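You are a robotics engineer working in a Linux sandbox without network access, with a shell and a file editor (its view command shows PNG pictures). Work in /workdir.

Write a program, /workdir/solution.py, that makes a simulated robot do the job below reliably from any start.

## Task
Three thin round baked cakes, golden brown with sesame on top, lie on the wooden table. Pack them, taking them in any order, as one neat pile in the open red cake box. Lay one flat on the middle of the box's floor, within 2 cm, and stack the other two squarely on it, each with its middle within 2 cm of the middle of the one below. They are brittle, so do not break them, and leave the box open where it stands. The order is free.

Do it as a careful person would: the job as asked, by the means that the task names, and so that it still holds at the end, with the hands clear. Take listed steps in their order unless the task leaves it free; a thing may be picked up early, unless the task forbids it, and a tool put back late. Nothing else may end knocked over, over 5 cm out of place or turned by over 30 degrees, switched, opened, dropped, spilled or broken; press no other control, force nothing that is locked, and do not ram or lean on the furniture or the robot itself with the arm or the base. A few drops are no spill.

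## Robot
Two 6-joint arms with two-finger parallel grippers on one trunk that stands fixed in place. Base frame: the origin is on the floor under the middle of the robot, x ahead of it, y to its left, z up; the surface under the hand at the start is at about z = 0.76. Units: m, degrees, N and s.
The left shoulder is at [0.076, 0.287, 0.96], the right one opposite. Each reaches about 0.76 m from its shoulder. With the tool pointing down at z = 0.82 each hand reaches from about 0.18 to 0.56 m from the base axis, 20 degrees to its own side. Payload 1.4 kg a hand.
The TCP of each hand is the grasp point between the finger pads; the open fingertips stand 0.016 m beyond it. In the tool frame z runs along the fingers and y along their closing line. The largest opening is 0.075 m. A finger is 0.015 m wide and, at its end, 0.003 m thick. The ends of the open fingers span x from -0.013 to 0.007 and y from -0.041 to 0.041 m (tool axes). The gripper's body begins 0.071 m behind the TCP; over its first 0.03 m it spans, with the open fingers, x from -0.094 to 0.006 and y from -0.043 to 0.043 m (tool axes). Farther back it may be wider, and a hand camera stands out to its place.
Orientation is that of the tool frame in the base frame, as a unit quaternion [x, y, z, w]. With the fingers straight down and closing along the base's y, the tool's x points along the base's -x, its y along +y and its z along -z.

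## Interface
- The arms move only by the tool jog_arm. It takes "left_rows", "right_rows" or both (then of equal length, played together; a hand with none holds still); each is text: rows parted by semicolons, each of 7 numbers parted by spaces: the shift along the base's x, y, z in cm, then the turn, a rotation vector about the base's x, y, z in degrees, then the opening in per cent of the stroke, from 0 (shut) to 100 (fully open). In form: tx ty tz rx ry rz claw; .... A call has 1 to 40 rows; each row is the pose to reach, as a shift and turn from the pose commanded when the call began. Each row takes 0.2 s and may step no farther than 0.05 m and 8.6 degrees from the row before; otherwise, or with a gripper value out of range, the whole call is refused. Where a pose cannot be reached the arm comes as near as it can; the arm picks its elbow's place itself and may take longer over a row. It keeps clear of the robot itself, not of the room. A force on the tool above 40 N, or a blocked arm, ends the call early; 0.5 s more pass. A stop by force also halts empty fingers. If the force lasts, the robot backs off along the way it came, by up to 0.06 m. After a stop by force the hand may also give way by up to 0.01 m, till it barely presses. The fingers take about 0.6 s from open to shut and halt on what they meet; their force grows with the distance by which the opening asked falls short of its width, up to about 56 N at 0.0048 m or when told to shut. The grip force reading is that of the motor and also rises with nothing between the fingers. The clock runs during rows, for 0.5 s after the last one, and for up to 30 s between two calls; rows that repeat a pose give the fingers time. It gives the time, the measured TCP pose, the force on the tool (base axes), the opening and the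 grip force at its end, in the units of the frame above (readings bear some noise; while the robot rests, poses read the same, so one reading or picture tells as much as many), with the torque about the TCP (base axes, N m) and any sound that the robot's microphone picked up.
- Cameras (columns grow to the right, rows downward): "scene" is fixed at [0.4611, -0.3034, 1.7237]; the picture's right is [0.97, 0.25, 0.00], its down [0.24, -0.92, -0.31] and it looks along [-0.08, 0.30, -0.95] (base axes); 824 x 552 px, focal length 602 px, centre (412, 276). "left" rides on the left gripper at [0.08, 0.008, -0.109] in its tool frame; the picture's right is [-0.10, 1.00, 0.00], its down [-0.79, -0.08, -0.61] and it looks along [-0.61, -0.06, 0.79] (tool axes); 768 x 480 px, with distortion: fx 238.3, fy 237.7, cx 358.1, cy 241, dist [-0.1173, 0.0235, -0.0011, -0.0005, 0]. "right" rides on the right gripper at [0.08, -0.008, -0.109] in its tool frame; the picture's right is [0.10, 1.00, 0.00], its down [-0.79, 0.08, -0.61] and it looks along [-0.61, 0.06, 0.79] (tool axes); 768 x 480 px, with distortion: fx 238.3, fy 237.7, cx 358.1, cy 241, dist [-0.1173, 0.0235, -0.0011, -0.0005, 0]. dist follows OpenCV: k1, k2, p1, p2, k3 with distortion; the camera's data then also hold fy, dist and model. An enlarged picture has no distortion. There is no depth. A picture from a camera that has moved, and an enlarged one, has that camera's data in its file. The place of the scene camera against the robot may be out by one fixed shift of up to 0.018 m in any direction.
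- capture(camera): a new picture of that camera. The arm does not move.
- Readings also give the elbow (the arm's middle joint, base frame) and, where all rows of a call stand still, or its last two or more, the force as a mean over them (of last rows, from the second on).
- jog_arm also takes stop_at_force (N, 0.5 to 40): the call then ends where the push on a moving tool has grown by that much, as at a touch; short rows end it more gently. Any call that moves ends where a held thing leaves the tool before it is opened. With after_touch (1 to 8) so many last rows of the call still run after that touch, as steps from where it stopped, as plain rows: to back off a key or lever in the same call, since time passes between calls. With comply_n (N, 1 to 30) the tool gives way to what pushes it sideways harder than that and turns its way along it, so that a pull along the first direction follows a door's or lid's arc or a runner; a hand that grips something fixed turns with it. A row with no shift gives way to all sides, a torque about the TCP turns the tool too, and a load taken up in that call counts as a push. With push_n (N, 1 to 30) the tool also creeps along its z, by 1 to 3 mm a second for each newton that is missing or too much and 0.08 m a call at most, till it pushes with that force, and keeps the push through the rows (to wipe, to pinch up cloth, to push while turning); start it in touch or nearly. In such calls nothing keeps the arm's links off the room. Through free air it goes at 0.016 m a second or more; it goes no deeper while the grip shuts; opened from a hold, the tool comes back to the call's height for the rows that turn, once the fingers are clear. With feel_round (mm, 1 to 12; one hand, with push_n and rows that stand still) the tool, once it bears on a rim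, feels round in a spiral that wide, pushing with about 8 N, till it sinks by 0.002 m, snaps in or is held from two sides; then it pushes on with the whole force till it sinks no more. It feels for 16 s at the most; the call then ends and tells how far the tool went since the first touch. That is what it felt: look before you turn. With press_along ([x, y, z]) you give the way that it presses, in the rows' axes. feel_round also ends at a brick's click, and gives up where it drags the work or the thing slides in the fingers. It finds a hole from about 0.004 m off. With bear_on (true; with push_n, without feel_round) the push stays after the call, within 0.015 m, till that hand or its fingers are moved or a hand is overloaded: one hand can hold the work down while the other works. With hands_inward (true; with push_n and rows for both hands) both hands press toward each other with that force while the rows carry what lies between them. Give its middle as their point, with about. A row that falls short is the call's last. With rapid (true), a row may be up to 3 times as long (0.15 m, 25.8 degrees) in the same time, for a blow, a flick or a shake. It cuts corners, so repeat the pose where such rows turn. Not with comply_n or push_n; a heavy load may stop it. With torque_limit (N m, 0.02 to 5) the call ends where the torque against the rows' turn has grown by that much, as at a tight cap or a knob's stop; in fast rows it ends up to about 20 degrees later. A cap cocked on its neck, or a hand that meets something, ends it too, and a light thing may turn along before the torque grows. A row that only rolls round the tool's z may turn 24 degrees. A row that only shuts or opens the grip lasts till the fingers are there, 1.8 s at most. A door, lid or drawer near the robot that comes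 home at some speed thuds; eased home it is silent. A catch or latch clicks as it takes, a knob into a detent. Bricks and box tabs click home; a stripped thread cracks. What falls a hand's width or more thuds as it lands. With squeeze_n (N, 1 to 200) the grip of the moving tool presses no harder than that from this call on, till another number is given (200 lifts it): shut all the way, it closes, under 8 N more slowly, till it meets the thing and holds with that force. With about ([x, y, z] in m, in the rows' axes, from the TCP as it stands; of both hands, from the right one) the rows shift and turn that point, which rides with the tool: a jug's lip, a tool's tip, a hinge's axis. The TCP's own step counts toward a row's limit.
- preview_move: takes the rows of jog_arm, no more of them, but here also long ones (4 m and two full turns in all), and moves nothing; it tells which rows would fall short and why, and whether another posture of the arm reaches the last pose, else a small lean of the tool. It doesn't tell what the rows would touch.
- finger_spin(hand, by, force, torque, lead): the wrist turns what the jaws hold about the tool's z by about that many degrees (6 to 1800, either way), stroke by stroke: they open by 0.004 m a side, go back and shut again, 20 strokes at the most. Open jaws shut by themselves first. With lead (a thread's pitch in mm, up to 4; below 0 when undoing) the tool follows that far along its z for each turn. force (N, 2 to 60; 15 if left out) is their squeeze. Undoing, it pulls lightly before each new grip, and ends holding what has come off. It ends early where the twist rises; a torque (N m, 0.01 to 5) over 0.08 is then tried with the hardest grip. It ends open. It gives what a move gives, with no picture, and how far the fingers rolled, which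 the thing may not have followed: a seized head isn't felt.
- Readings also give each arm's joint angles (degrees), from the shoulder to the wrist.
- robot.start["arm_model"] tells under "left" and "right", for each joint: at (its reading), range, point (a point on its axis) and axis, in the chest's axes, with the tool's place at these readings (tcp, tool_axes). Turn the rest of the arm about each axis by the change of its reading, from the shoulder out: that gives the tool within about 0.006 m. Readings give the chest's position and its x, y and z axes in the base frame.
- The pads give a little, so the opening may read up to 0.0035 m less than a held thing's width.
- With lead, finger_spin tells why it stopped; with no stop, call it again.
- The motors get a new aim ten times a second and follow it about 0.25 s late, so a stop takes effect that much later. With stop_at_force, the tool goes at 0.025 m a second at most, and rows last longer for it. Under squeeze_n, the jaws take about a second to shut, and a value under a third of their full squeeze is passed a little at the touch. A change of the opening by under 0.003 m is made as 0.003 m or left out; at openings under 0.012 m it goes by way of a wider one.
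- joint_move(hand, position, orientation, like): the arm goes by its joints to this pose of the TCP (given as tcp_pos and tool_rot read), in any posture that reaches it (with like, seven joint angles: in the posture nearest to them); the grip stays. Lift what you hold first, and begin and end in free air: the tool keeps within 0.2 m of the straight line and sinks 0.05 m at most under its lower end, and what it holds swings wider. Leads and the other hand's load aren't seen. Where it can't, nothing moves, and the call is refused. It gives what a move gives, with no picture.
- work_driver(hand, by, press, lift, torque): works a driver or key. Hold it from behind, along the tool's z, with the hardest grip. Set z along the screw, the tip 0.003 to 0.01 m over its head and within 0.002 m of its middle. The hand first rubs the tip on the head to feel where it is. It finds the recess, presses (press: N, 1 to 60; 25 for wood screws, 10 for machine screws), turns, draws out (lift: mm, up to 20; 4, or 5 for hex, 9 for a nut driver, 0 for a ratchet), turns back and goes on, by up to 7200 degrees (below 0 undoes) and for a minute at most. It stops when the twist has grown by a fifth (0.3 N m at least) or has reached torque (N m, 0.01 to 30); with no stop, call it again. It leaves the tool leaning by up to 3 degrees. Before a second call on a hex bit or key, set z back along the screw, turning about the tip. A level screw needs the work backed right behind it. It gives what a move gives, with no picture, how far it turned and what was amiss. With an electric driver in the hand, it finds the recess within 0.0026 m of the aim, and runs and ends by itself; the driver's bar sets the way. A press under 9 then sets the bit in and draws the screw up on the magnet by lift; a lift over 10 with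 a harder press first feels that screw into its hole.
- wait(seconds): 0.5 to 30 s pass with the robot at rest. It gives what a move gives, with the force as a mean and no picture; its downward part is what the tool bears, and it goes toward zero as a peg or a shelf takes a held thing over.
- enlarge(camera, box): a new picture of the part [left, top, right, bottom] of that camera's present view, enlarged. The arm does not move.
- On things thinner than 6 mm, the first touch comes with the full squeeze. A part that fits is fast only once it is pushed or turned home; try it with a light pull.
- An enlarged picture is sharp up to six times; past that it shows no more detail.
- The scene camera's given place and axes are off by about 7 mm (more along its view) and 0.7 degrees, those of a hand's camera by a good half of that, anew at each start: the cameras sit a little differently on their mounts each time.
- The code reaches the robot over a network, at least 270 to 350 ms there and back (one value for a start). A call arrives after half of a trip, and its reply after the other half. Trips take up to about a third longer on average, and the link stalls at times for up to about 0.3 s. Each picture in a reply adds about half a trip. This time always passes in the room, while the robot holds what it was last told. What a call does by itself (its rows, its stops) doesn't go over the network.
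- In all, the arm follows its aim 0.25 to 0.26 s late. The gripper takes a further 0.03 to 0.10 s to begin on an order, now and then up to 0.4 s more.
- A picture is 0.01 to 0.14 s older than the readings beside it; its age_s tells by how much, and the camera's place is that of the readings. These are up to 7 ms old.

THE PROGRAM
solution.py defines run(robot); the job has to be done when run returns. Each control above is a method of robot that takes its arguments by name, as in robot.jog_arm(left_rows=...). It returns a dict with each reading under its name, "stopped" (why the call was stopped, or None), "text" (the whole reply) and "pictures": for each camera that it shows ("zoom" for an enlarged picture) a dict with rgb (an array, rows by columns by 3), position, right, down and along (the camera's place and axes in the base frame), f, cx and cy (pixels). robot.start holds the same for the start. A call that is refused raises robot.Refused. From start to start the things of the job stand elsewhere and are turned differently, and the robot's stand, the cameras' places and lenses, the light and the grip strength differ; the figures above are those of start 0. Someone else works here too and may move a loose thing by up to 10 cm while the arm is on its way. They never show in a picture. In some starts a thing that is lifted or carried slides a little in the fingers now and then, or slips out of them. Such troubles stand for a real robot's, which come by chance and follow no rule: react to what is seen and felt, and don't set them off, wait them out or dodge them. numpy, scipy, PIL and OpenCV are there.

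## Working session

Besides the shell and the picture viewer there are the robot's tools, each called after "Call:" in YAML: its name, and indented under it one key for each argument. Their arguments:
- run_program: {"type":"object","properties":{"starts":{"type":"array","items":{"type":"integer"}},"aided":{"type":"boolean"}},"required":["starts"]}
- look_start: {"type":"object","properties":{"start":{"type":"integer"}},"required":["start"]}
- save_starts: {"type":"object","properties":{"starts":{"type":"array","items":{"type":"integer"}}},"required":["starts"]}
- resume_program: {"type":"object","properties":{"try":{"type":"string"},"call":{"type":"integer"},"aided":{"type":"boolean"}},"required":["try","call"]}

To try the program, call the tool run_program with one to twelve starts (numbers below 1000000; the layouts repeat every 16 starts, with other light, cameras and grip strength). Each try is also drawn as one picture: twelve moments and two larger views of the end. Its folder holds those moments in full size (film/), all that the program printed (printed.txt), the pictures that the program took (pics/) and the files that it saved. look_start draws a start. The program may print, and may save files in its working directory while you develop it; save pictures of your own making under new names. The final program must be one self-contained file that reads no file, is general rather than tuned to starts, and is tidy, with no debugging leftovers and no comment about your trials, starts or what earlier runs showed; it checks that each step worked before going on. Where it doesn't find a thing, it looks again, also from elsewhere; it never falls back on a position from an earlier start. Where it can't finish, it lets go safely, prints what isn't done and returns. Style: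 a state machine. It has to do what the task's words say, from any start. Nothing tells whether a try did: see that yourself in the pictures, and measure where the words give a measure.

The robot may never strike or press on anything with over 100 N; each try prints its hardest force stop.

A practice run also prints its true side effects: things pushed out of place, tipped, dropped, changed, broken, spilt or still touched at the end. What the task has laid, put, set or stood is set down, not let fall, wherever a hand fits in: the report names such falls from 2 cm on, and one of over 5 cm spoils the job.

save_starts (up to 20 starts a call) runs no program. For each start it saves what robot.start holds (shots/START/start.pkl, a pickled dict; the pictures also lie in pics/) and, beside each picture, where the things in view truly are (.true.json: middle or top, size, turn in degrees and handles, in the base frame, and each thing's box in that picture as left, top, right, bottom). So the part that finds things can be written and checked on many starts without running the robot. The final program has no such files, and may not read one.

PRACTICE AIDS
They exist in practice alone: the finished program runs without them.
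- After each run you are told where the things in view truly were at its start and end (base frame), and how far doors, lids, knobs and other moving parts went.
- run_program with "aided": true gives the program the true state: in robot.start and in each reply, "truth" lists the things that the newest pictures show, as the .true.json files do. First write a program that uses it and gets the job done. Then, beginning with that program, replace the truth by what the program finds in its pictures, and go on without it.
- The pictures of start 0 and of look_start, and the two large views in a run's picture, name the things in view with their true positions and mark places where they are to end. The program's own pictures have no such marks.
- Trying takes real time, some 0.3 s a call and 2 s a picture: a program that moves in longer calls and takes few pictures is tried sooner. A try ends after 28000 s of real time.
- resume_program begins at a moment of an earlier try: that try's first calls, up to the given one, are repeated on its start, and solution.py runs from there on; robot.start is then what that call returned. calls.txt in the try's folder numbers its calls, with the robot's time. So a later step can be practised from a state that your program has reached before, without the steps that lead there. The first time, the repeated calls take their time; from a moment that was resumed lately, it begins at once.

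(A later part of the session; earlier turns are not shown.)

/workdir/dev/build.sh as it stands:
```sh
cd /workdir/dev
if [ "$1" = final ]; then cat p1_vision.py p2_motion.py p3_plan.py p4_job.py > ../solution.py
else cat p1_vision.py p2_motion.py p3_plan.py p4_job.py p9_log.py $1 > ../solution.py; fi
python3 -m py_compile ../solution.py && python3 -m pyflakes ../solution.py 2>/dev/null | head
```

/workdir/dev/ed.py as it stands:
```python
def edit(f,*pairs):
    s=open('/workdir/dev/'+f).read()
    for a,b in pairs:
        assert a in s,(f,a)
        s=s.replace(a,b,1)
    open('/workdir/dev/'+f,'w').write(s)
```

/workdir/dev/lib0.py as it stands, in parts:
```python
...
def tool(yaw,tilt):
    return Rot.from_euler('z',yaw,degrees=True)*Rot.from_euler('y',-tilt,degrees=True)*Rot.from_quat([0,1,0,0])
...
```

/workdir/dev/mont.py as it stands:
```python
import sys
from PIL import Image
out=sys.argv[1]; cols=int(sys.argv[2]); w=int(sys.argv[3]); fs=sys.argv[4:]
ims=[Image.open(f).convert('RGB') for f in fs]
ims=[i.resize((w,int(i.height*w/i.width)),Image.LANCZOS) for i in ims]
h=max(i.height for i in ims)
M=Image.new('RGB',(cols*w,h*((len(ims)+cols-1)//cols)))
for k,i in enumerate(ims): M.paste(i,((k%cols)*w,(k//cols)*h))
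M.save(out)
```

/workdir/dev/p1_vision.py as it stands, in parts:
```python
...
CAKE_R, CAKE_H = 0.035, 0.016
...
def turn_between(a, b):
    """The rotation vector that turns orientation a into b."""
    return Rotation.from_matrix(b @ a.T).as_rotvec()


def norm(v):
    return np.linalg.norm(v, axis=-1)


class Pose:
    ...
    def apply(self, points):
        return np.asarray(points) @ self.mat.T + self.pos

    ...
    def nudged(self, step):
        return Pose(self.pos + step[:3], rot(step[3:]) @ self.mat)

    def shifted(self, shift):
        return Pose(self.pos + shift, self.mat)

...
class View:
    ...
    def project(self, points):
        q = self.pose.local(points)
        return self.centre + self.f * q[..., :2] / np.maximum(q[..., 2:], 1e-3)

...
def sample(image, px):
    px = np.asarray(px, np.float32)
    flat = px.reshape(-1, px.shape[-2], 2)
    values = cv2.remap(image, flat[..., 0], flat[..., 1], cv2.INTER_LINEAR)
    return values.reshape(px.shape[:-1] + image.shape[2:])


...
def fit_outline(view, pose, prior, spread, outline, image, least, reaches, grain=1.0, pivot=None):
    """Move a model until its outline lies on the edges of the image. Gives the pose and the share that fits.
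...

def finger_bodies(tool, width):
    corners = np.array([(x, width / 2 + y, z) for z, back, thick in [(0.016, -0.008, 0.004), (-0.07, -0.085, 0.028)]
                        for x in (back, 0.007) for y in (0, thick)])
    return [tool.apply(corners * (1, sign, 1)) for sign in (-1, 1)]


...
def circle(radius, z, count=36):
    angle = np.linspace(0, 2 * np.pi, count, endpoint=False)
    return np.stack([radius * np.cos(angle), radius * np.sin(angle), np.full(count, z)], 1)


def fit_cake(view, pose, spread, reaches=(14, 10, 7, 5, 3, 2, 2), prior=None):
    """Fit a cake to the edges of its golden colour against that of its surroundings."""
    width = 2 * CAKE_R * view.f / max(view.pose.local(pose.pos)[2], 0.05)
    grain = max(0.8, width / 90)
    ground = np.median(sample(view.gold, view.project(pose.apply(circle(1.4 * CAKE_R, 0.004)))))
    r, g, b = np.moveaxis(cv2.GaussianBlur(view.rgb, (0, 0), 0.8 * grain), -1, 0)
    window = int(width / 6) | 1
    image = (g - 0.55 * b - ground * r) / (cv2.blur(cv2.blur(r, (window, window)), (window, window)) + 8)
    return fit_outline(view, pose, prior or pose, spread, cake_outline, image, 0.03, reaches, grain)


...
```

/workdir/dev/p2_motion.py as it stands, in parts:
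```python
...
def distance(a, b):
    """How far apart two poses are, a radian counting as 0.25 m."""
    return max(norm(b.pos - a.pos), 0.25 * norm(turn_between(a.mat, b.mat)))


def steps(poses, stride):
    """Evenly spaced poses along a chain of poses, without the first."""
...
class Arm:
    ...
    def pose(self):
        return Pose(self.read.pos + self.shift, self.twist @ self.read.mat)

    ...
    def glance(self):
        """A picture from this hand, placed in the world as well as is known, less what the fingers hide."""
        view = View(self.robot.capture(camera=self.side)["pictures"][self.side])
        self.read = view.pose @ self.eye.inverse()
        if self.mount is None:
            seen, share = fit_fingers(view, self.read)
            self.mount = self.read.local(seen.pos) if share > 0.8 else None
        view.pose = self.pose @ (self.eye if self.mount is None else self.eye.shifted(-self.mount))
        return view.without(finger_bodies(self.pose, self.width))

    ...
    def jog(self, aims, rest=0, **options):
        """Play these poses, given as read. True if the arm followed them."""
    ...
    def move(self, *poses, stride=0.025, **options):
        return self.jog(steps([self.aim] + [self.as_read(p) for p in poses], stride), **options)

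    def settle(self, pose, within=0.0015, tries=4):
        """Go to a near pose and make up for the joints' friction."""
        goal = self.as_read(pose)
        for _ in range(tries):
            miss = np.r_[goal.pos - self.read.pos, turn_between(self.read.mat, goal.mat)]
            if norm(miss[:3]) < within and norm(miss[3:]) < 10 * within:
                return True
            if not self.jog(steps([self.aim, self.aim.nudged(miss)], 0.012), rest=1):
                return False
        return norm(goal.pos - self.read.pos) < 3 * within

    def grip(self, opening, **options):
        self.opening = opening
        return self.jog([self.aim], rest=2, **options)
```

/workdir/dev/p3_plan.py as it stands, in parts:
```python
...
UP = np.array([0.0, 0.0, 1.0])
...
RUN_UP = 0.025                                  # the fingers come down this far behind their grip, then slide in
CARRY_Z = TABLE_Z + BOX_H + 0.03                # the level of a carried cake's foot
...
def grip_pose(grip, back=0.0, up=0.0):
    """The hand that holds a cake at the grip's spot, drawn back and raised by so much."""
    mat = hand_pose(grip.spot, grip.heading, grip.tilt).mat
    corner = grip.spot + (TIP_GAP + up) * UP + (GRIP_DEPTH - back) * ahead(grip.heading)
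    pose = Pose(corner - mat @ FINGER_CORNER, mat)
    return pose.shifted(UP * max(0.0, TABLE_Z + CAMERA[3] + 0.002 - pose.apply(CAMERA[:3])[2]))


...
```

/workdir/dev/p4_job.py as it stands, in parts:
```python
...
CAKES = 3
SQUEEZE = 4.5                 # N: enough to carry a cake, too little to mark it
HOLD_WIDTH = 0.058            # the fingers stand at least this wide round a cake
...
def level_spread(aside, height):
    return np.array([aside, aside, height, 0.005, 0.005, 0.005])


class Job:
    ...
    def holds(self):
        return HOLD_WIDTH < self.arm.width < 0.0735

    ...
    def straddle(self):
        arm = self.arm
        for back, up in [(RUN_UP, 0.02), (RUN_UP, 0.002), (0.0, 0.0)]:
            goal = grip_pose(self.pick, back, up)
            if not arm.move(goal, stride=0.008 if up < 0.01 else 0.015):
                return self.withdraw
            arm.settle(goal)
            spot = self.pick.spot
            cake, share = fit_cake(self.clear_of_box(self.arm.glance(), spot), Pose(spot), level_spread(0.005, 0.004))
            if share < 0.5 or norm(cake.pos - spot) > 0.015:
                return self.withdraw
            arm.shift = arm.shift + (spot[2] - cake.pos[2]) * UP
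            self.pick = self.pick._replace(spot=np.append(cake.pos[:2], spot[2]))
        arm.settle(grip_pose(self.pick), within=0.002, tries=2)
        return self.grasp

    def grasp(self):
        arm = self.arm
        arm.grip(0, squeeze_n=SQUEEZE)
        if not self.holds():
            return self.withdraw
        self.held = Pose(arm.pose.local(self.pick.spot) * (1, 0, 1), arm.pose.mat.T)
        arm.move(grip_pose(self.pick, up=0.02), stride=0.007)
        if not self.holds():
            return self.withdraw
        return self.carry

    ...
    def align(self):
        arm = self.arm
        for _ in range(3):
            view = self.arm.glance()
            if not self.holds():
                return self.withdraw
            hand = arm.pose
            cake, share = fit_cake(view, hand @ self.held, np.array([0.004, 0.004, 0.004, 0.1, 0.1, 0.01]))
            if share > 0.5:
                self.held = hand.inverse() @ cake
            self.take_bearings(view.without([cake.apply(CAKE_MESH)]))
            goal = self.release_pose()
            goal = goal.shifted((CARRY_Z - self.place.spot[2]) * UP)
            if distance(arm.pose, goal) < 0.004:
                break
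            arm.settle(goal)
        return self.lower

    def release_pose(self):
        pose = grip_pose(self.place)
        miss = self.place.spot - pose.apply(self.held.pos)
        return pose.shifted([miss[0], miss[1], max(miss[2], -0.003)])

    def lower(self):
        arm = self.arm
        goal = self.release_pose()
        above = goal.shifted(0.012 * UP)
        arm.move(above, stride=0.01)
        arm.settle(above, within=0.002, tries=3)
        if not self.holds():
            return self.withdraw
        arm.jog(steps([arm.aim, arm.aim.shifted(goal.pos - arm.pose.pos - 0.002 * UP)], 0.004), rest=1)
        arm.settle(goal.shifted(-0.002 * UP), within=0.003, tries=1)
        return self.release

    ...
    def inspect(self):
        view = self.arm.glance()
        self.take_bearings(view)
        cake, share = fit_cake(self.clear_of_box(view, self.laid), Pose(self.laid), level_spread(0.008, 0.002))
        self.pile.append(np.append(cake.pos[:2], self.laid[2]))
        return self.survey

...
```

```bash
cd /workdir/runs/010_start15; head -62 log.txt | cut -c1-230; grep -n -A12 '== inspect' log.txt | grep -E 'cake|box' | cut -c1-200
```

```text
== survey
  t3.5 l n14  at [267.1 517.1 998.1] lag [-2.9 -2.9 -1.9] [ 0.   0.5 -0.1] F [-2.3, -3.4, -2.8] w 0.075 0.1  
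  t6.3 r n9  at [ 265.7 -518.1  999.7] lag [-4.3  1.9 -0.3] [-0.   0.4 -0. ] F [-3.5, 5.2, -4.1] w 0.075 0.1  
   box (array([616.8, -27.1, 760. ]), -33) loose [array([339. ,  33.6, 760. ]), array([ 483.8, -292.6,  760. ]), array([ 379.2, -128.4,  760. ])] pile []
== plan
   cpu 2.0 right 0.00 [ 379.2 -128.4  760. ] hd 28 tilt 40 | 0.03 [616.8 -27.1 761. ] hd 26 tilt 40 |
== gauge
  t13.1 r n13  at [ 434.9 -118.1  929.6] lag [-2.3 -3.  -0.4] [ 0.1  0.5 -0.4] F [-3.8, -2.2, 0.6] w 0.075 0.0  
    box share 0.90 hand moves [  0.4 -10.3   4.2] [-1.1  2.4 -2.8] o001_box.jpg
    bearings True shift [  0.4 -10.3   4.2] twist [-1.1  2.4 -2.8] mount [-0.3  3.5 -3.9] [336.  41. 768.]/0 [ 377. -120.  768.]/0 [ 483. -283.  768.]/0
== plan
   cpu 2.1 right 0.00 [ 379.2 -128.4  760. ] hd 30 tilt 40 | 0.03 [616.8 -27.1 761. ] hd 27 tilt 40 |
== approach
  t17.7 r n4  at [ 356.6 -143.6  858. ] lag [ 1.7 -1.4 -0.8] [-0.3  0.6 -0.5] F [3.4, 1.1, -1.2] w 0.075 0.2  
    box share 0.95 hand moves [-1.4 -2.2 -8. ] [ 1.1 -1.3  0.2] o002_box.jpg
    bearings True shift [ -1.  -12.5  -3.8] twist [-0.   1.2 -2.7] mount [-0.3  3.5 -3.9] [336.  41. 768.]/0 [ 377. -120.  768.]/0 [ 483. -283.  768.]/0
    cake [ 374.  -131.3  762.3] moved [-1.2 -0.8  2.3] lean 0.1 share 0.97 ses 0.123 0.50 o003_approach.jpg
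== straddle
  t20.2 r n4  at [ 350.9 -145.   802.2] lag [1.1 0.1 3.5] [ 0.2 -0.1 -0.2] F [-3.1, -2.4, 2.6] w 0.075 0.0  
  t21.5 r n1  at [ 350.6 -144.8  799.5] lag [2.  0.3 4.3] [ 0.3 -0.3 -0.1] F [0.1, -0.3, 2.6] w 0.075 0.0  
    cake [ 373.9 -131.3  760.9] moved [-0.1 -0.   0.9] lean 0.1 share 0.88 ses 0.108 0.48 o004_straddle.jpg
  t23.4 r n2  at [ 350.8 -144.5  784.2] lag [1.1 0.6 3.4] [ 0.1 -0.2  0. ] F [0.7, -1.0, 2.7] w 0.075 0.1  
  t24.7 r n1  at [ 350.1 -145.2  780. ] lag [1.5 0.5 2.6] [ 0.1 -0.4  0.1] F [-0.9, -0.5, 2.9] w 0.075 0.0  
    cake [ 373.8 -130.9  759.9] moved [-0.1  0.4 -0.1] lean 0.1 share 0.90 ses 0.109 0.44 o005_straddle.jpg
  t26.9 r n4  at [ 372.4 -132.   781.6] lag [1.1 0.3 2.8] [ 0.2 -0.6  0. ] F [-2.5, -2.3, 0.7] w 0.075 0.1  
  t28.2 r n1  at [ 370.7 -133.1  777.5] lag [ 0.6 -0.5  1.6] [ 0.1 -0.4  0.2] F [-0.2, -1.9, 1.6] w 0.075 0.2  
  t29.4 r n1  at [ 370.3 -133.1  777.4] lag [-0.4 -1.4  0.2] [-0.1 -0.   0.3] F [-1.2, -1.5, 0.0] w 0.075 0.0  
  t30.8 r n1  at [ 371.  -132.1  778.1] lag [-0.7 -1.2 -0.5] [-0.2  0.1  0.1] F [-1.0, -0.9, 0.4] w 0.075 0.1  
    cake [ 374.4 -130.5  759.9] moved [ 0.6  0.3 -0.1] lean 0.1 share 0.86 ses 0.101 0.48 o006_straddle.jpg
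== grasp
  t33.4 r n1  at [ 371.6 -131.7  778.5] lag [-0.1 -0.8 -0.2] [-0.1 -0.1  0. ] F [-1.0, -0.6, 1.2] w 0.067 6.7 {'squeeze_n': 4.5} 
  t34.9 r n3  at [ 367.9 -134.1  792.7] lag [-4.  -2.2 -6.1] [-0.4  0.9 -0.2] F [-0.1, -0.3, -3.5] w 0.067 6.7  
   held [ 9.5 -0.  16.1]
== carry
  t36.8 r n5  at [ 368.8 -134.2  851.8] lag [-3.1 -2.3 -7. ] [-0.6  1.  -0.2] F [2.7, 1.7, -4.3] w 0.067 5.8  
  t40.5 r n14  at [613.  -27.9 861.9] lag [-1.2  0.5  3.1] [-0.  -0.1  0.3] F [-11.4, -6.5, -0.9] w 0.067 5.5  
== align
    cake [614.5 -27.  843.1] moved [-1.5 -0.3 -0.6] lean 1.2 share 0.95 ses 0.047 0.51 o007_align.jpg
    box share 0.66 hand moves [ 3.1  0.3 -1.3] [-0.1  0.9  0.8] o008_box.jpg
    bearings True shift [  2.  -12.2  -5.7] twist [-0.2  2.1 -1.8] mount [-0.3  3.5 -3.9] [336.  41. 768.]/0 [616. -14. 850.]/0 [ 483. -283.  768.]/0
  t42.7 r n1  at [613.1 -29.8 845.8] lag [-3.4 -1.3 -9.9] [-0.8  1.2  0.5] F [4.7, 2.3, -0.5] w 0.067 6.1  
  t44.2 r n2  at [614.3 -29.5 851.2] lag [ -4.6  -2.7 -17.8] [-1.3  1.8  0.5] F [1.4, 1.1, -3.2] w 0.067 6.6  
  t45.5 r n1  at [616.9 -28.3 862.9] lag [ -3.2  -2.8 -14. ] [-1.   1.5  0.1] F [6.1, 1.9, -1.0] w 0.067 6.0  
  t46.7 r n1  at [615.8 -27.7 860.9] lag [ -3.   -2.4 -12.2] [-0.8  1.3 -0.1] F [5.9, 3.7, -1.0] w 0.067 6.4  
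    cake [617.3 -26.8 842.2] moved [-0.1 -0.1  0.1] lean 0.8 share 0.94 ses 0.049 0.51 o009_align.jpg
    box share 0.69 hand moves [ 0.8 -2.4 -1.2] [-0.   0.2 -0.1] o010_box.jpg
    bearings True shift [  2.9 -14.6  -6.9] twist [-0.2  2.3 -1.9] mount [-0.3  3.5 -3.9] [336.  41. 768.]/0 [616. -17. 849.]/1 [ 483. -283.  768.]/0
   held [11.1  0.3 15.5]
== lower
  t50.0 r n8  at [616.7 -29.3 797.9] lag [ 1.  -1.3  5.9] [ 0.3 -0.4 -0.2] F [-8.9, -5.7, 1.0] w 0.067 6.9  
  t51.2 r n1  at [615.3 -29.6 787.1] lag [ 0.6 -2.9  1. ] [-0.   0.1 -0.1] F [-5.3, -4.0, 0.4] w 0.067 5.6  
  t52.5 r n1  at [614.1 -28.3 787.3] lag [-1.1 -3.2 -3.7] [-0.3  0.8 -0.1] F [-1.5, -1.3, -0.7] w 0.067 6.1  
  t53.8 r n1  at [614.9 -27.5 786.2] lag [-1.9 -2.6 -9.5] [-0.4  1.  -0. ] F [3.9, 1.5, -1.1] w 0.067 6.0  
  t55.5 r n3  at [616.2 -26.9 786. ] lag [-1.4 -1.5 -1.5] [-0.2  0.6  0. ] F [3.8, 0.9, 0.3] w 0.067 6.3  
  t56.9 r n1  at [616.  -28.1 781.6] lag [-1.1 -1.6  2.1] [0.1 0.2 0. ] F [-9.7, -5.1, 1.8] w 0.067 6.3  
== release
  t59.0 r n1  at [616.1 -27.8 782.2] lag [-1.  -1.3  2.7] [-0.   0.1  0.1] F [0.7, 1.2, -0.4] w 0.075 0.2  
  t61.1 r n6  at [613.8 -28.6 800.9] lag [ -3.3  -2.1 -13.6] [-0.6  1.2  0.1] F [-0.6, -0.4, -2.8] w 0.075 0.1  
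  t62.9 r n5  at [613.4 -28.6 876.3] lag [ -0.9  -0.2 -12.5] [-0.4  0.6  0.1] F [-0.9, -1.0, -1.9] w 0.075 0.0  
== inspect
    box share 0.69 hand moves [0.3 0.2 0.4] [-0.2 -0.1 -0.1] o011_box.jpg
    bearings True shift [  3.2 -14.5  -6.5] twist [-0.4  2.2 -2. ] mount [-0.3  3.5 -3.9] [616. -14. 770.]/0 [336.  41. 768.]/0 [ 483. -283.  768.]/0
61-    box share 0.69 hand moves [0.3 0.2 0.4] [-0.2 -0.1 -0.1] o011_box.jpg
63-    cake [619.2 -24.9 761.5] moved [2.  2.2 0.5] lean 0.0 share 0.30 ses 0.128 0.57 o012_inspect.jpg
66-   box (array([616.8, -27.1, 760. ]), -33) loose [array([339. ,  33.6, 760. ]), array([ 483.7, -292.6,  760. ])] pile [array([619.2, -24.9, 761. ])]
71-    box share 0.85 hand moves [-4.4  1.5  5.6] [ 1.  -0.4 -0.5] o013_box.jpg
113-    box share 0.68 hand moves [-0.   0.9 -0.4] [-0.2  0.1  0. ] o022_box.jpg
115-    cake [619.9 -25.8 776.8] moved [-0.2 -1.8 -0.2] lean 0.0 share 0.18 ses 0.125 0.51 o023_inspect.jpg
118-   box (array([616.8, -27.1, 760. ]), -33) loose [array([339. ,  33.7, 760. ])] pile [array([619.2, -24.9, 761. ]), array([619.9, -25.8, 777. ])]
123-    box share 0.84 hand moves [-4.6  0.7  5.2] [ 0.4 -1.  -0.2] o024_box.jpg
158-    box share 0.59 hand moves [ 0.1 -0.5 -0.7] [-0. -0. -0.] o031_box.jpg
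160-    cake [621.7 -26.6 793. ] moved [ 1.2 -0.8 -0. ] lean 0.1 share 0.57 ses 0.115 0.57 o032_inspect.jpg
163-   box (array([616.8, -27.1, 760. ]), -33) loose [] pile [array([619.2, -24.9, 761. ]), array([619.9, -25.8, 777. ]), array([621.7, -26.6, 793. ])]
```

View /workdir/runs/010_start15/film.png

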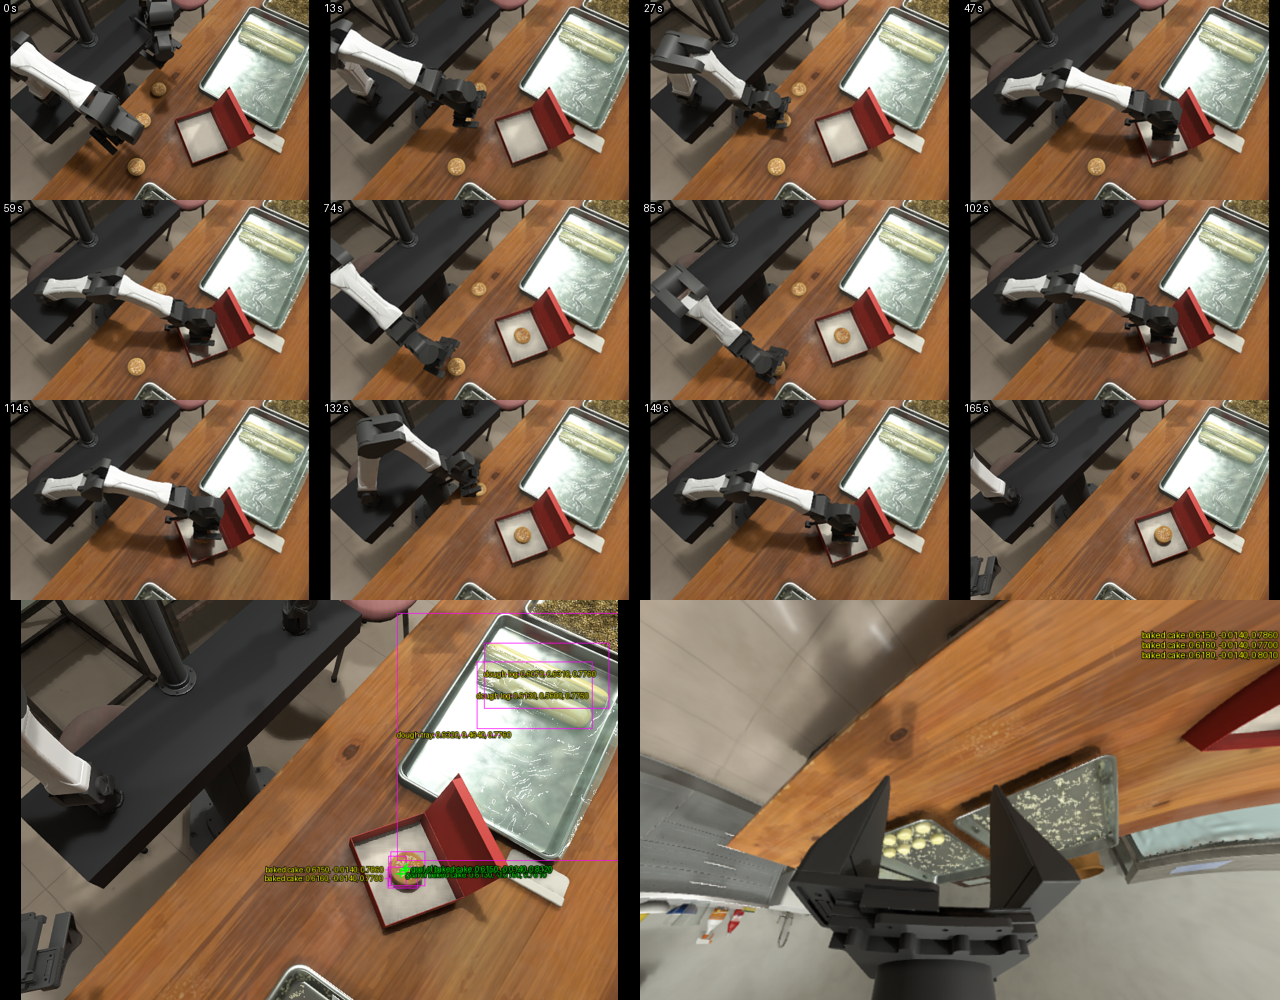

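```bash
cd /workdir/runs/010_start15; python3 ../../dev/mont.py ../../pics/a.png 3 400 o003* o005* o006* o007* o012* o023* o032* o008* o011*
```

```text
(no output)
```

View /workdir/pics/a.png

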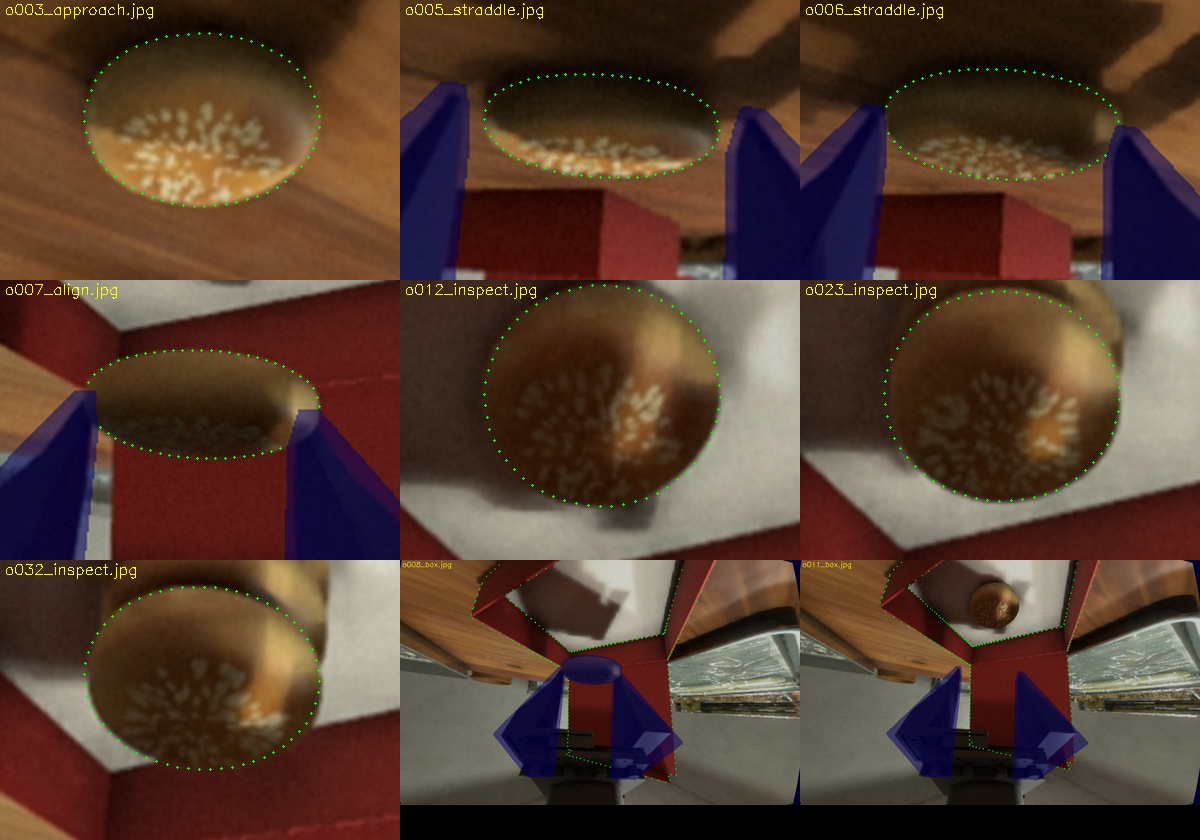

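```bash
cd /workdir/dev; python3 - <<'E'
from ed import edit
edit('p1_vision.py',
('''def finger_bodies(tool, width):
''','''def hand_bodies(tool, width):
    """The corners of both fingers and of the gripper's body."""
'''),
('''    return [tool.apply(corners * (1, sign, 1)) for sign in (-1, 1)]
''','''    body = np.array(list(itertools.product((-0.094, 0.006), (-0.05, 0.05), (-0.068, -0.13))))
    return [tool.apply(part) for part in (corners, corners * (1, -1, 1), body)]
'''),
('''def fit_cake(view, pose, spread, reaches=(14, 10, 7, 5, 3, 2, 2), prior=None):
    """Fit a cake to the edges of its golden colour against that of its surroundings."""
''','''def fit_cake(view, pose, spread, boxed=False):
    """Fit a cake to the edges of its golden colour against the wood, or against the inside of the box."""
'''),
('''    ground = np.median(sample(view.gold, view.project(pose.apply(circle(1.4 * CAKE_R, 0.004)))))
''',''),
('''    image = (g - 0.55 * b - ground * r) / (cv2.blur(cv2.blur(r, (window, window)), (window, window)) + 8)
    return fit_outline(view, pose, prior or pose, spread, cake_outline, image, 0.03, reaches, grain)
''','''    if boxed:
        image, least = (g - b) / (g + 6), 0.12
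    else:
        wood = np.median(sample(view.gold, view.project(pose.apply(circle(1.4 * CAKE_R, 0.004)))))
        image, least = (g - 0.55 * b - wood * r) / (cv2.blur(cv2.blur(r, (window, window)), (window, window)) + 8), 0.03
    return fit_outline(view, pose, pose, spread, cake_outline, image, least, (14, 10, 7, 5, 3, 2, 2), grain)
'''))
s=open('p2_motion.py').read()
i=s.index('    def settle'); j=s.index('    def grip')
s=s[:i]+'''    def step(self, miss, stride):
        """Move the aim by this shift and turn, so that the joints' lag stays as it is."""
        return self.jog(steps([self.aim, self.aim.nudged(miss)], stride), rest=2)

    def miss(self, goal):
        return np.r_[goal.pos - self.pose.pos, turn_between(self.pose.mat, goal.mat)]

    def ease(self, goal, stride=0.008, within=(0.002, 0.002, 0.0025), tries=4):
        """Go to a near pose, and make up for the joints' friction step by step."""
        for k in range(tries):
            miss = self.miss(goal)
            off = np.abs(miss) > np.r_[within, 0.02, 0.02, 0.02]
            if not off.any():
                break
            if not self.step(miss * off * 0.85 if k else miss, stride):
                return False
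        return True

'''+s[j:]
s=s.replace('finger_bodies','hand_bodies').replace('less what the fingers hide','less what the hand hides')
open('p2_motion.py','w').write(s)
edit('p4_job.py',
('SQUEEZE = 4.5 ','SQUEEZE = 4.0 '),
('''        for back, up in [(RUN_UP, 0.02), (RUN_UP, 0.002), (0.0, 0.0)]:
            goal = grip_pose(self.pick, back, up)
            if not arm.move(goal, stride=0.008 if up < 0.01 else 0.015):
                return self.withdraw
            arm.settle(goal)
''','''        arm.move(grip_pose(self.pick, RUN_UP, 0.028), stride=0.015, rest=2)
        for back, up in [(None, None), (RUN_UP, 0.003), (0.0, 0.0)]:
            if back is not None and not arm.ease(grip_pose(self.pick, back, up)):
                return self.withdraw
'''),
('''        arm.settle(grip_pose(self.pick), within=0.002, tries=2)
''','''        arm.ease(grip_pose(self.pick), within=(0.003, 0.003, 0.003), tries=2)
'''),
('''        arm.move(grip_pose(self.pick, up=0.02), stride=0.007)
''','''        arm.step(np.r_[0.025 * UP, 0, 0, 0], 0.007)
'''),
('''np.array([0.004, 0.004, 0.004, 0.1, 0.1, 0.01]))''','''np.array([0.004, 0.004, 0.004, 0.1, 0.1, 0.01]), boxed=True)'''),
('''            goal = self.release_pose()
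            goal = goal.shifted((CARRY_Z - self.place.spot[2]) * UP)
            if distance(arm.pose, goal) < 0.004:
                break
            arm.settle(goal)
''','''            miss = arm.miss(self.release_pose()) * (1, 1, 0, 1, 1, 1)
            if norm(miss[:3]) < 0.007 and norm(miss[3:]) < 0.04:
                break
            arm.step(miss, 0.01)
'''),
('''        above = goal.shifted(0.012 * UP)
        arm.move(above, stride=0.01)
        arm.settle(above, within=0.002, tries=3)
        if not self.holds():
            return self.withdraw
        arm.jog(steps([arm.aim, arm.aim.shifted(goal.pos - arm.pose.pos - 0.002 * UP)], 0.004), rest=1)
        arm.settle(goal.shifted(-0.002 * UP), within=0.003, tries=1)
''','''        for height, stride in [(0.02, 0.01), (0.008, 0.006), (-0.003, 0.003), (-0.003, 0.003)]:
            miss = arm.miss(goal.shifted(height * UP))
            if miss[2] < -0.0025:
                arm.step(miss, stride)
            if not self.holds():
                return self.withdraw
'''),
('''level_spread(0.008, 0.002))
        self.pile''','''level_spread(0.008, 0.002), boxed=True)
        self.pile'''))
E
sh build.sh
```

```text
(no output)
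```

Call:
run_program:
  starts: [0,2,7,9,12,14]
  aided: true

```text
start 0: the program ran to its end; ended at 210 s after 107 calls; force stops 1, the hardest at 40 N; side effects: none; picture: runs/011_start0/film.png
truly, at the start (base frame, m): baked cake middle [0.354, 0.189, 0.768], turned -10.0 degrees; cake box top [0.581, 0.028, 0.761], turned -149.0 degrees; baked cake middle [0.357, 0.083, 0.768], turned -22.0 degrees; baked cake middle [0.359, -0.318, 0.768], turned -102.0 degrees; cake box lid middle [0.631, -0.056, 0.903], turned to 98.1 degrees (shut 0.0, open 105.0); cake box middle [0.581, 0.028, 0.785], turned -149.0 degrees
truly, at the end (base frame, m): baked cake middle [0.585, 0.027, 0.77], turned -18.0 degrees; cake box top [0.581, 0.028, 0.761], turned -149.0 degrees; baked cake middle [0.357, 0.083, 0.768], turned -22.0 degrees; baked cake middle [0.359, -0.318, 0.768], turned -102.0 degrees; cake box middle [0.581, 0.028, 0.785], turned -149.0 degrees; cake box lid middle [0.631, -0.056, 0.903], turned to 98.1 degrees (shut 0.0, open 105.0)
truly, parts that move: cake box lid turns from 0 (shut) to 105 (open) degrees: 98.1 at the start, 98.1 to 98.1 on the way, 98.1 at the end
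Not done: too many tries; 1 of 3 cakes lie in the pile.

start 2: the program ran to its end; ended at 174 s after 91 calls; force stops 0; side effects: none; picture: runs/011_start2/film.png
truly, at the start (base frame, m): baked cake middle [0.347, 0.149, 0.768], turned -70.0 degrees; cake box top [0.674, 0.049, 0.761], turned 31.0 degrees; baked cake middle [0.421, -0.018, 0.768], turned 135.0 degrees; baked cake middle [0.435, -0.217, 0.768], turned -112.0 degrees; cake box lid middle [0.623, 0.132, 0.903], turned to 98.1 degrees (shut 0.0, open 105.0); cake box middle [0.674, 0.049, 0.785], turned 31.0 degrees
truly, at the end (base frame, m): baked cake middle [0.672, 0.05, 0.77], turned 125.0 degrees; cake box top [0.674, 0.049, 0.761], turned 31.0 degrees; baked cake middle [0.667, 0.049, 0.786], turned -98.0 degrees; baked cake middle [0.669, 0.051, 0.801], turned -79.0 degrees
truly, parts that move: cake box lid turns from 0 (shut) to 105 (open) degrees: 98.1 at the start, 98.1 to 98.1 on the way, 98.1 at the end

start 7: the program ran to its end; ended at 7 s after 3 calls; force stops 0; side effects: none; picture: runs/011_start7/film.png
truly, at the start (base frame, m): baked cake middle [0.354, 0.097, 0.768], turned -91.0 degrees; cake box top [0.707, 0.018, 0.761], turned 173.0 degrees; baked cake middle [0.328, -0.035, 0.768], turned -9.0 degrees; baked cake middle [0.374, -0.135, 0.768], turned 131.0 degrees; cake box lid middle [0.696, -0.08, 0.903], turned to 98.1 degrees (shut 0.0, open 105.0)
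truly, at the end (base frame, m): baked cake middle [0.354, 0.097, 0.768], turned -91.0 degrees; cake box top [0.707, 0.018, 0.761], turned 173.0 degrees; baked cake middle [0.328, -0.035, 0.768], turned -9.0 degrees; baked cake middle [0.374, -0.135, 0.768], turned 131.0 degrees
truly, parts that move: cake box lid turns from 0 (shut) to 105 (open) degrees: 98.1 at the start, 98.1 to 98.1 on the way, 98.1 at the end
Not done: no arm reaches; 0 of 3 cakes lie in the pile.

start 9: the program ran to its end; ended at 169 s after 89 calls; force stops 0; side effects: none; picture: runs/011_start9/film.png
truly, at the start (base frame, m): baked cake middle [0.355, 0.094, 0.768], turned 178.0 degrees; cake box top [0.674, -0.018, 0.761], turned -85.0 degrees; baked cake middle [0.474, 0.112, 0.768], turned -21.0 degrees; baked cake middle [0.424, -0.181, 0.768], turned -45.0 degrees; cake box middle [0.674, -0.018, 0.785], turned -85.0 degrees
truly, at the end (base frame, m): baked cake middle [0.681, -0.011, 0.77], turned -43.0 degrees; cake box top [0.674, -0.018, 0.761], turned -85.0 degrees; baked cake middle [0.679, -0.016, 0.786], turned 170.0 degrees; baked cake middle [0.678, -0.015, 0.801], turned -19.0 degrees
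truly, parts that move: cake box lid turns from 0 (shut) to 105 (open) degrees: 98.1 at the start, 98.1 to 98.1 on the way, 98.1 at the end

start 12: the program ran to its end; ended at 159 s after 87 calls; force stops 0; side effects: none; picture: runs/011_start12/film.png
truly, at the start (base frame, m): baked cake middle [0.341, 0.121, 0.768], turned 99.0 degrees; cake box top [0.643, -0.036, 0.761], turned 16.0 degrees; baked cake middle [0.396, -0.045, 0.768], turned -78.0 degrees; baked cake middle [0.354, -0.197, 0.768], turned 15.0 degrees; cake box lid middle [0.616, 0.058, 0.903], turned to 98.1 degrees (shut 0.0, open 105.0); cake box middle [0.643, -0.036, 0.785], turned 16.0 degrees
truly, at the end (base frame, m): baked cake middle [0.657, -0.03, 0.77], turned -92.0 degrees; cake box top [0.643, -0.036, 0.761], turned 16.0 degrees; baked cake middle [0.66, -0.027, 0.786], turned -4.0 degrees; baked cake middle [0.662, -0.028, 0.801], turned 92.0 degrees
truly, parts that move: cake box lid turns from 0 (shut) to 105 (open) degrees: 98.1 at the start, 98.1 to 98.2 on the way, 98.2 at the end

start 14: the program ran to its end; ended at 282 s after 146 calls; force stops 0; side effects: baked was dropped, not set down; picture: runs/011_start14/film.png
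truly, at the start (base frame, m): baked cake middle [0.334, 0.16, 0.768], turned -28.0 degrees; cake box top [0.536, 0.009, 0.761], turned 146.0 degrees; baked cake middle [0.336, -0.057, 0.768], turned 114.0 degrees; baked cake middle [0.389, -0.212, 0.768], turned -169.0 degrees; cake box lid middle [0.481, -0.072, 0.903], turned to 98.1 degrees (shut 0.0, open 105.0); cake box middle [0.536, 0.009, 0.785], turned 146.0 degrees
truly, at the end (base frame, m): baked cake middle [0.536, 0.006, 0.77], turned -44.0 degrees; cake box top [0.536, 0.009, 0.761], turned 146.0 degrees; baked cake middle [0.38, -0.197, 0.768], turned -167.0 degrees; cake box lid middle [0.48, -0.072, 0.903], turned to 98.1 degrees (shut 0.0, open 105.0); cake box middle [0.536, 0.009, 0.785], turned 146.0 degrees
truly, parts that move: cake box lid turns from 0 (shut) to 105 (open) degrees: 98.1 at the start, 98.1 to 98.1 on the way, 98.1 at the end
Not done: too many tries; 1 of 3 cakes lie in the pile.
```

```bash
cd /workdir/runs; echo START0; awk '/== inspect/{f=1} f' 011_start0/log.txt | head -42 | cut -c1-250; echo START14;  grep -nE '==|FAIL|cpu' 011_start14/log.txt | cut -c1-200 | tr '\n' ' ' | fold -w 4000
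```

```text
START0
== inspect
    box share 0.85 hand moves [-5.7 -3.5 -0.9] [-0.2  0.2 -0.5] o017_box.jpg
    bearings True shift [-17.7 -16.8 -20.6] twist [ 2.1  6.9 -0.6] mount [-2.4 -2.9  5.7] [585.  27. 770.]/0 [357.  83. 768.]/0 [ 359. -318.  768.]/0
    cake [584.    7.2 761.4] moved [3.  0.9 0.4] lean 0.0 share 0.77 ses 0.156 0.55 o018_inspect.jpg
== survey
  t107.2 l n18  at [269.8 518.6 997.4] lag [-0.2 -1.4 -2.6] [-0.   0.1  0.6] F [-3.5, -7.2, -4.4] w 0.075 0.2  
   box (array([579.9,   7.9, 760. ]), -149) loose [array([355. ,  61.5, 760. ]), array([ 359.8, -338.8,  760. ])] pile [array([584. ,   7.2, 761. ])]
== plan
   cpu 1.6 left 0.00 [355.   61.5 760. ] hd -35 tilt 35 | 0.00 [582.8   7.4 777. ] hd -27 tilt 35 |
== approach
  t113.7 l n16  at [332.6  79.5 856.7] lag [-0.8  2.6 -2.4] [-0.3  0.9  0.7] F [-0.4, 0.7, 0.1] w 0.075 0.0  
    box share 0.99 hand moves [20.3 10.3  5.7] [ 1.5 -0.4  1.5] o019_box.jpg
    bearings True shift [  2.6  -6.5 -14.8] twist [3.5 6.6 0.9] mount [-2.4 -2.9  5.7] [585.  27. 770.]/0 [357.  83. 768.]/0 [ 359. -318.  768.]/0
    cake [353.5  63.8 765.8] moved [-1.5  0.2  5.8] lean 0.0 share 0.61 ses 0.146 0.55 o020_approach.jpg
    cake [298.1  -1.  760.6] moved [ 3.1 -2.6  0.6] lean 0.0 share 0.03 ses 0.030 0.24 o021_approach.jpg
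== straddle
  t116.6 l n5  at [335.5  79.4 809.8] lag [3.6 0.3 2.6] [-0.  -0.1  0.8] F [-0.6, -0.3, 2.0] w 0.075 0.0  
    cake [358.   58.3 761.6] moved [ 4.5 -5.5  1.6] lean 0.0 share 0.65 ses 0.113 0.53 o022_straddle.jpg
  t119.4 l n4  at [335.6  72.3 781. ] lag [ 2.7 -1.   1.8] [-0.5 -0.1  0.5] F [-0.2, 0.9, 2.7] w 0.075 0.1  
    cake [360.7  57.6 760.6] moved [ 2.7 -0.6  0.6] lean 0.0 share 0.53 ses 0.077 0.50 o023_straddle.jpg
  t122.1 l n4  at [339.7  73.6 775.3] lag [-16.9  14.1  -1.6] [2.5 3.8 0.9] F [-11.1, 7.4, 17.4] w 0.0748 0.1  
  t123.7 l n3 FAIL at [338.6  73.7 777.2] lag [-34.8  27.   -2.9] [5.2 7.7 1. ] F [0.0, 0.2, 1.2] w 0.075 0.1  ['stops so far: 1, the hardest at 40 N', 'stopped in row 4 (left hand): the force on the tool passed its limit at 40 N (the readings are fr
== withdraw
  t125.2 l n1  at [340.6  72.  778.5] lag [ 2.  -1.7  1.3] [-0.6 -0.6 -0. ] F [-0.9, -0.3, 3.2] w 0.075 0.0  ['stops so far: 1, the hardest at 40 N']
  t127.5 l n7  at [339.9  73.7 850.8] lag [-0.7  1.7 -9.2] [ 0.2  0.1 -0.1] F [-0.2, 0.3, -3.4] w 0.075 0.0  ['stops so far: 1, the hardest at 40 N']
== survey
  t131.2 l n14  at [271.6 518.8 996.8] lag [ 1.6 -1.2 -3.2] [ 0.8 -0.6 -0.5] F [-3.0, -3.2, -3.1] w 0.075 0.0  ['stops so far: 1, the hardest at 40 N']
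   box (array([579.9,   7.9, 760. ]), -149) loose [array([355.1,  61.5, 760. ]), array([ 359.7, -338.9,  760. ])] pile [array([584. ,   7.2, 761. ])]
== plan
   cpu 1.6 left 0.00 [355.1  61.5 760. ] hd -38 tilt 30 | 0.00 [582.8   7.4 777. ] hd -29 tilt 30 |
== approach
  t137.7 l n16  at [335.8  78.8 854.7] lag [ 0.3  1.7 -4.6] [-0.5 -0.2  0.4] F [-1.7, 3.7, 1.3] w 0.075 0.1  ['stops so far: 1, the hardest at 40 N']
    box share 0.99 hand moves [0.5 2.  3.8] [ 0.4 -0.2 -0.2] o024_box.jpg
    bearings True shift [  3.2  -4.6 -13.2] twist [3.9 6.3 0.8] mount [-2.4 -2.9  5.7] [585.  27. 770.]/0 [357.  83. 768.]/0 [ 359. -318.  768.]/0
    cake [353.9  64.8 765.8] moved [-1.1 -0.7  5.8] lean 0.0 share 0.60 ses 0.142 0.56 o025_approach.jpg
== straddle
  t140.4 l n4  at [337.7  78.5 808. ] lag [ 3.3 -1.8  0.6] [-0.5 -0.9  0.2] F [0.3, 0.2, 1.8] w 0.075 0.0  ['stops so far: 1, the hardest at 40 N']
    cake [353.4  64.1 766.3] moved [-0.5 -0.8  6.3] lean 0.0 share 0.57 ses 0.108 0.55 o026_straddle.jpg
  t142.9 l n3  at [334.5  80.3 781.8] lag [ 3.9 -1.1  0.2] [-0.3 -1.   0.2] F [0.1, -0.2, 2.0] w 0.075 0.0  ['stops so far: 1, the hardest at 40 N']
    cake [352.7  64.5 760.5] moved [-0.7  0.4  0.5] lean 0.0 share 0.45 ses 0.088 0.54 o027_straddle.jpg
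== withdraw
  t144.9 l n1  at [334.5  80.3 781.8] lag [ 3.9 -1.1  0.2] [-0.3 -1.   0.2] F [0.7, 0.3, 2.7] w 0.075 0.0  ['stops so far: 1, the hardest at 40 N']
START14
1:== survey 5:== plan 6:   cpu 2.8 left 0.03 [319.3 161.7 760. ] hd -40 tilt 25 | 0.00 [519.4   8.5 761. ] hd -32 tilt 25 | 7:== gauge 11:== plan 12:   cpu 2.3 left 0.01 [319.3 161.7 760. ] hd -34 tilt 25 | 0.00 [519.4   8.5 761. ] hd -32 tilt 25 | 13:== approach 18:== straddle 30:== grasp 34:== carry 36:  t42.5 l n13 FAIL at [425.9  67.2 862.3] lag [-94.9  59.5   2.9] [-0.7 -0.5 -0. ] F [3.0, -2.3, 1.0] w 0.0378 0.1  ['stopped in row 8 (left hand): the held thing left the tool; the commanded pose  37:== withdraw 40:== survey 43:== plan 44:   cpu 1.7 left 0.00 [365.4 113.8 760. ] hd -30 tilt 30 | 0.00 [519.4   8.5 761. ] hd -32 tilt 30 | 45:== approach 50:== straddle 58:== grasp 60:  t70.9 l n4 FAIL at [361.2 117.  795.4] lag [-2.9  2.2 -4.8] [0.4 0.9 0.2] F [0.2, -0.3, 1.0] w 0.0477 0.1  ['stopped in row 6 (left hand): the held thing left the tool; the commanded pose is now  62:== withdraw 65:== survey 68:== plan 69:   cpu 1.7 left 0.00 [361.  116.7 760. ] hd -31 tilt 30 | 0.00 [519.4   8.5 761. ] hd -32 tilt 30 | 70:== approach 75:== straddle 82:== grasp 86:== carry 87:  t99.2 l n4 FAIL at [358.3 120.2 854.7] lag [-2.2  2.3 -4.6] [ 0.4  0.4 -0.2] F [0.7, 0.6, -2.2] w 0.0546 0.0  ['stopped in row 4 (left hand): the held thing left the tool; the commanded pose is n 88:== withdraw 91:== survey 94:== plan 95:   cpu 1.9 left 0.00 [357.1 119.4 760. ] hd -31 tilt 30 | 0.00 [519.4   8.5 761. ] hd -32 tilt 30 | 96:== approach 101:== straddle 104:== withdraw 107:== survey 110:== plan 111:   cpu 1.8 left 0.00 [397.4 208.4 760. ] hd -16 tilt 30 | 0.00 [519.4   8.5 761. ] hd -32 tilt 30 | 112:== approach 118:== straddle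 130:== grasp 134:== carry 137:== align 146:== lower 151:== release 155:== inspect 159:== survey 162:== plan 163:   cpu 2.5 left 0.51 [ 371.7 -211.4  760. ] hd -52 tilt 40 | 0.03 [519.6   7.1 777. ] hd -32 tilt 40 | 164:== approach 169:== straddle 177:== grasp 181:== carry 182:  t200.5 l n5 FAIL at [ 372.  -210.1  846. ] lag [ -1.5   1.3 -12.7] [0.7 0.6 0.1] F [0.7, -1.3, 1.2] w 0.0484 0.1  ['stopped in row 5 (left hand): the held thing left the tool; the commanded pose 183:== withdraw 186:== survey 189:== plan 190:   cpu 2.2 left 0.52 [ 368.8 -206.   760. ] hd -58 tilt 35 | 0.00 [519.6   7.1 777. ] hd -32 tilt 35 | 191:== approach 196:== straddle 204:== grasp 208:== carry 210:== withdraw 213:== survey 216:== plan 217:   cpu 2.2 left 0.50 [ 365.8 -203.   760. ] hd -58 tilt 35 | 0.00 [519.6   7.1 777. ] hd -32 tilt 35 | 218:== approach 223:== straddle 237:== grasp 241:== carry 243:== withdraw 246:== survey 
```

```bash
cd /workdir/runs; echo START12; awk '/== carry/{f=1} f' 011_start12/log.txt | head -24 | cut -c1-220; head -12 011_start12/log.txt | grep -E 'box|bear'|cut -c1-200; cat 011_start7/log.txt
```

```text
START12
== carry
  t30.0 r n4  at [393.  -63.  850.3] lag [-2.3 -3.1 -8.5] [-0.7  1.  -0.1] F [0.1, 0.7, -3.6] w 0.0672 6.2  
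  t33.7 r n14  at [648.  -50.2 862.1] lag [ 0.3 -0.8  3.3] [-0.1 -0.3  0.6] F [-15.7, -7.1, -1.8] w 0.0672 6.2  
== align
    cake [650.7 -49.7 847. ] moved [-1.4 -1.   1.8] lean 5.3 share 0.61 ses 0.048 0.53 o007_align.jpg
    box share 0.80 hand moves [-11.   13.   -3.1] [1.6 1.3 0.8] o008_box.jpg
    bearings True shift [ -4.5 -16.5 -22. ] twist [ 1.   6.8 -3.1] mount [-7.   0.2  3.9] [341. 121. 768.]/0 [635. -21. 849.]/1 [ 354. -197.  768.]/0
  t36.1 r n2  at [645.2 -44.6 858.3] lag [-2.2  3.2  2.6] [ 0.5 -0.1  0.2] F [-8.8, -3.4, -1.0] w 0.0672 6.2  
    cake [645.6 -44.8 844.9] moved [-1.8 -1.3  2.4] lean 7.4 share 0.73 ses 0.046 0.50 o009_align.jpg
    box share 0.79 hand moves [-2.7  3.4 -0.5] [ 0.3 -0.1  0.3] o010_box.jpg
    bearings True shift [ -7.2 -13.  -22.4] twist [ 1.3  6.8 -2.8] mount [-7.   0.2  3.9] [341. 121. 768.]/0 [640. -24. 847.]/0 [ 354. -197.  768.]/0
  t38.3 r n1  at [650.4 -49.7 857.6] lag [-1.7  1.3  2.3] [0.3 0.1 0.1] F [-3.8, -0.8, 0.5] w 0.0672 5.9  
    cake [648.9 -51.2 845.6] moved [-2.1 -1.   1.2] lean 7.4 share 0.73 ses 0.050 0.47 o011_align.jpg
    box share 0.80 hand moves [-2.8  1.5 -1.3] [0.2 0.1 0.1] o012_box.jpg
    bearings True shift [ -9.9 -11.6 -23.7] twist [ 1.5  6.9 -2.8] mount [-7.   0.2  3.9] [341. 121. 768.]/0 [645. -31. 846.]/1 [ 354. -197.  768.]/0
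   held [ 9.2 -0.7  7.9]
== lower
  t41.5 r n6  at [651.6 -46.6 800.2] lag [-1.9  1.5  5.7] [0.1 0.2 0.1] F [-3.4, -1.4, 0.7] w 0.0672 6.5  
  t43.4 r n3  at [652.6 -45.9 785.8] lag [-1.2  2.3  6.7] [0.1 0.2 0.4] F [-1.1, 0.3, 1.7] w 0.0672 6.0  
  t45.6 r n5  at [655.4 -44.8 778.9] lag [ 2.4  4.1 11.8] [ 0.5 -0.6  0.6] F [0.9, 1.4, 3.5] w 0.0672 5.7  
  t47.5 r n3  at [655.4 -43.7 778.3] lag [ 5.9  7.1 16.3] [ 1.3 -1.9  0.8] F [6.6, 3.4, 3.2] w 0.0672 6.1  
== release
  t48.9 r n1  at [653.9 -44.9 776.3] lag [ 4.4  5.9 14.3] [ 1.2 -1.5  0.6] F [4.3, 2.5, 3.6] w 0.075 0.0  
  t51.0 r n6  at [644.3 -50.4 782.2] lag [ -5.2   0.4 -14.8] [-0.2  1.   0.4] F [4.0, 0.8, -2.3] w 0.075 0.0  
   box (array([650.4, -48.1, 760. ]), 16) loose [array([343.3, 111. , 760. ]), array([ 357.5, -209.9,  760. ]), array([398.9, -56.4, 760. ])] pile []
    box share 0.85 hand moves [  7.6 -21.3 -11.7] [ 0.1  6.4 -4.4] o001_box.jpg
    bearings True shift [  7.6 -21.3 -11.7] twist [ 0.1  6.4 -4.4] mount [-7.   0.2  3.9] [341. 121. 768.]/0 [396. -45. 768.]/0 [ 354. -197.  768.]/0
== survey
  t2.9 l n11  at [266.5 517.8 997.9] lag [-3.5 -2.2 -2.1] [-0.   0.4  0.1] F [-3.1, -5.0, -4.1] w 0.0751 0.0  
  t6.0 r n11  at [ 267.2 -519.  1001.1] lag [-2.8  1.   1.1] [-0.   0.3 -0.2] F [-2.7, 5.0, -3.7] w 0.0751 0.0  
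   box (array([727.3,  35.2, 760. ]), 172) loose [array([ 392.8, -111.5,  760. ]), array([376.6, 120.4, 760. ]), array([348.1, -11.1, 760. ])] pile []
== plan
```

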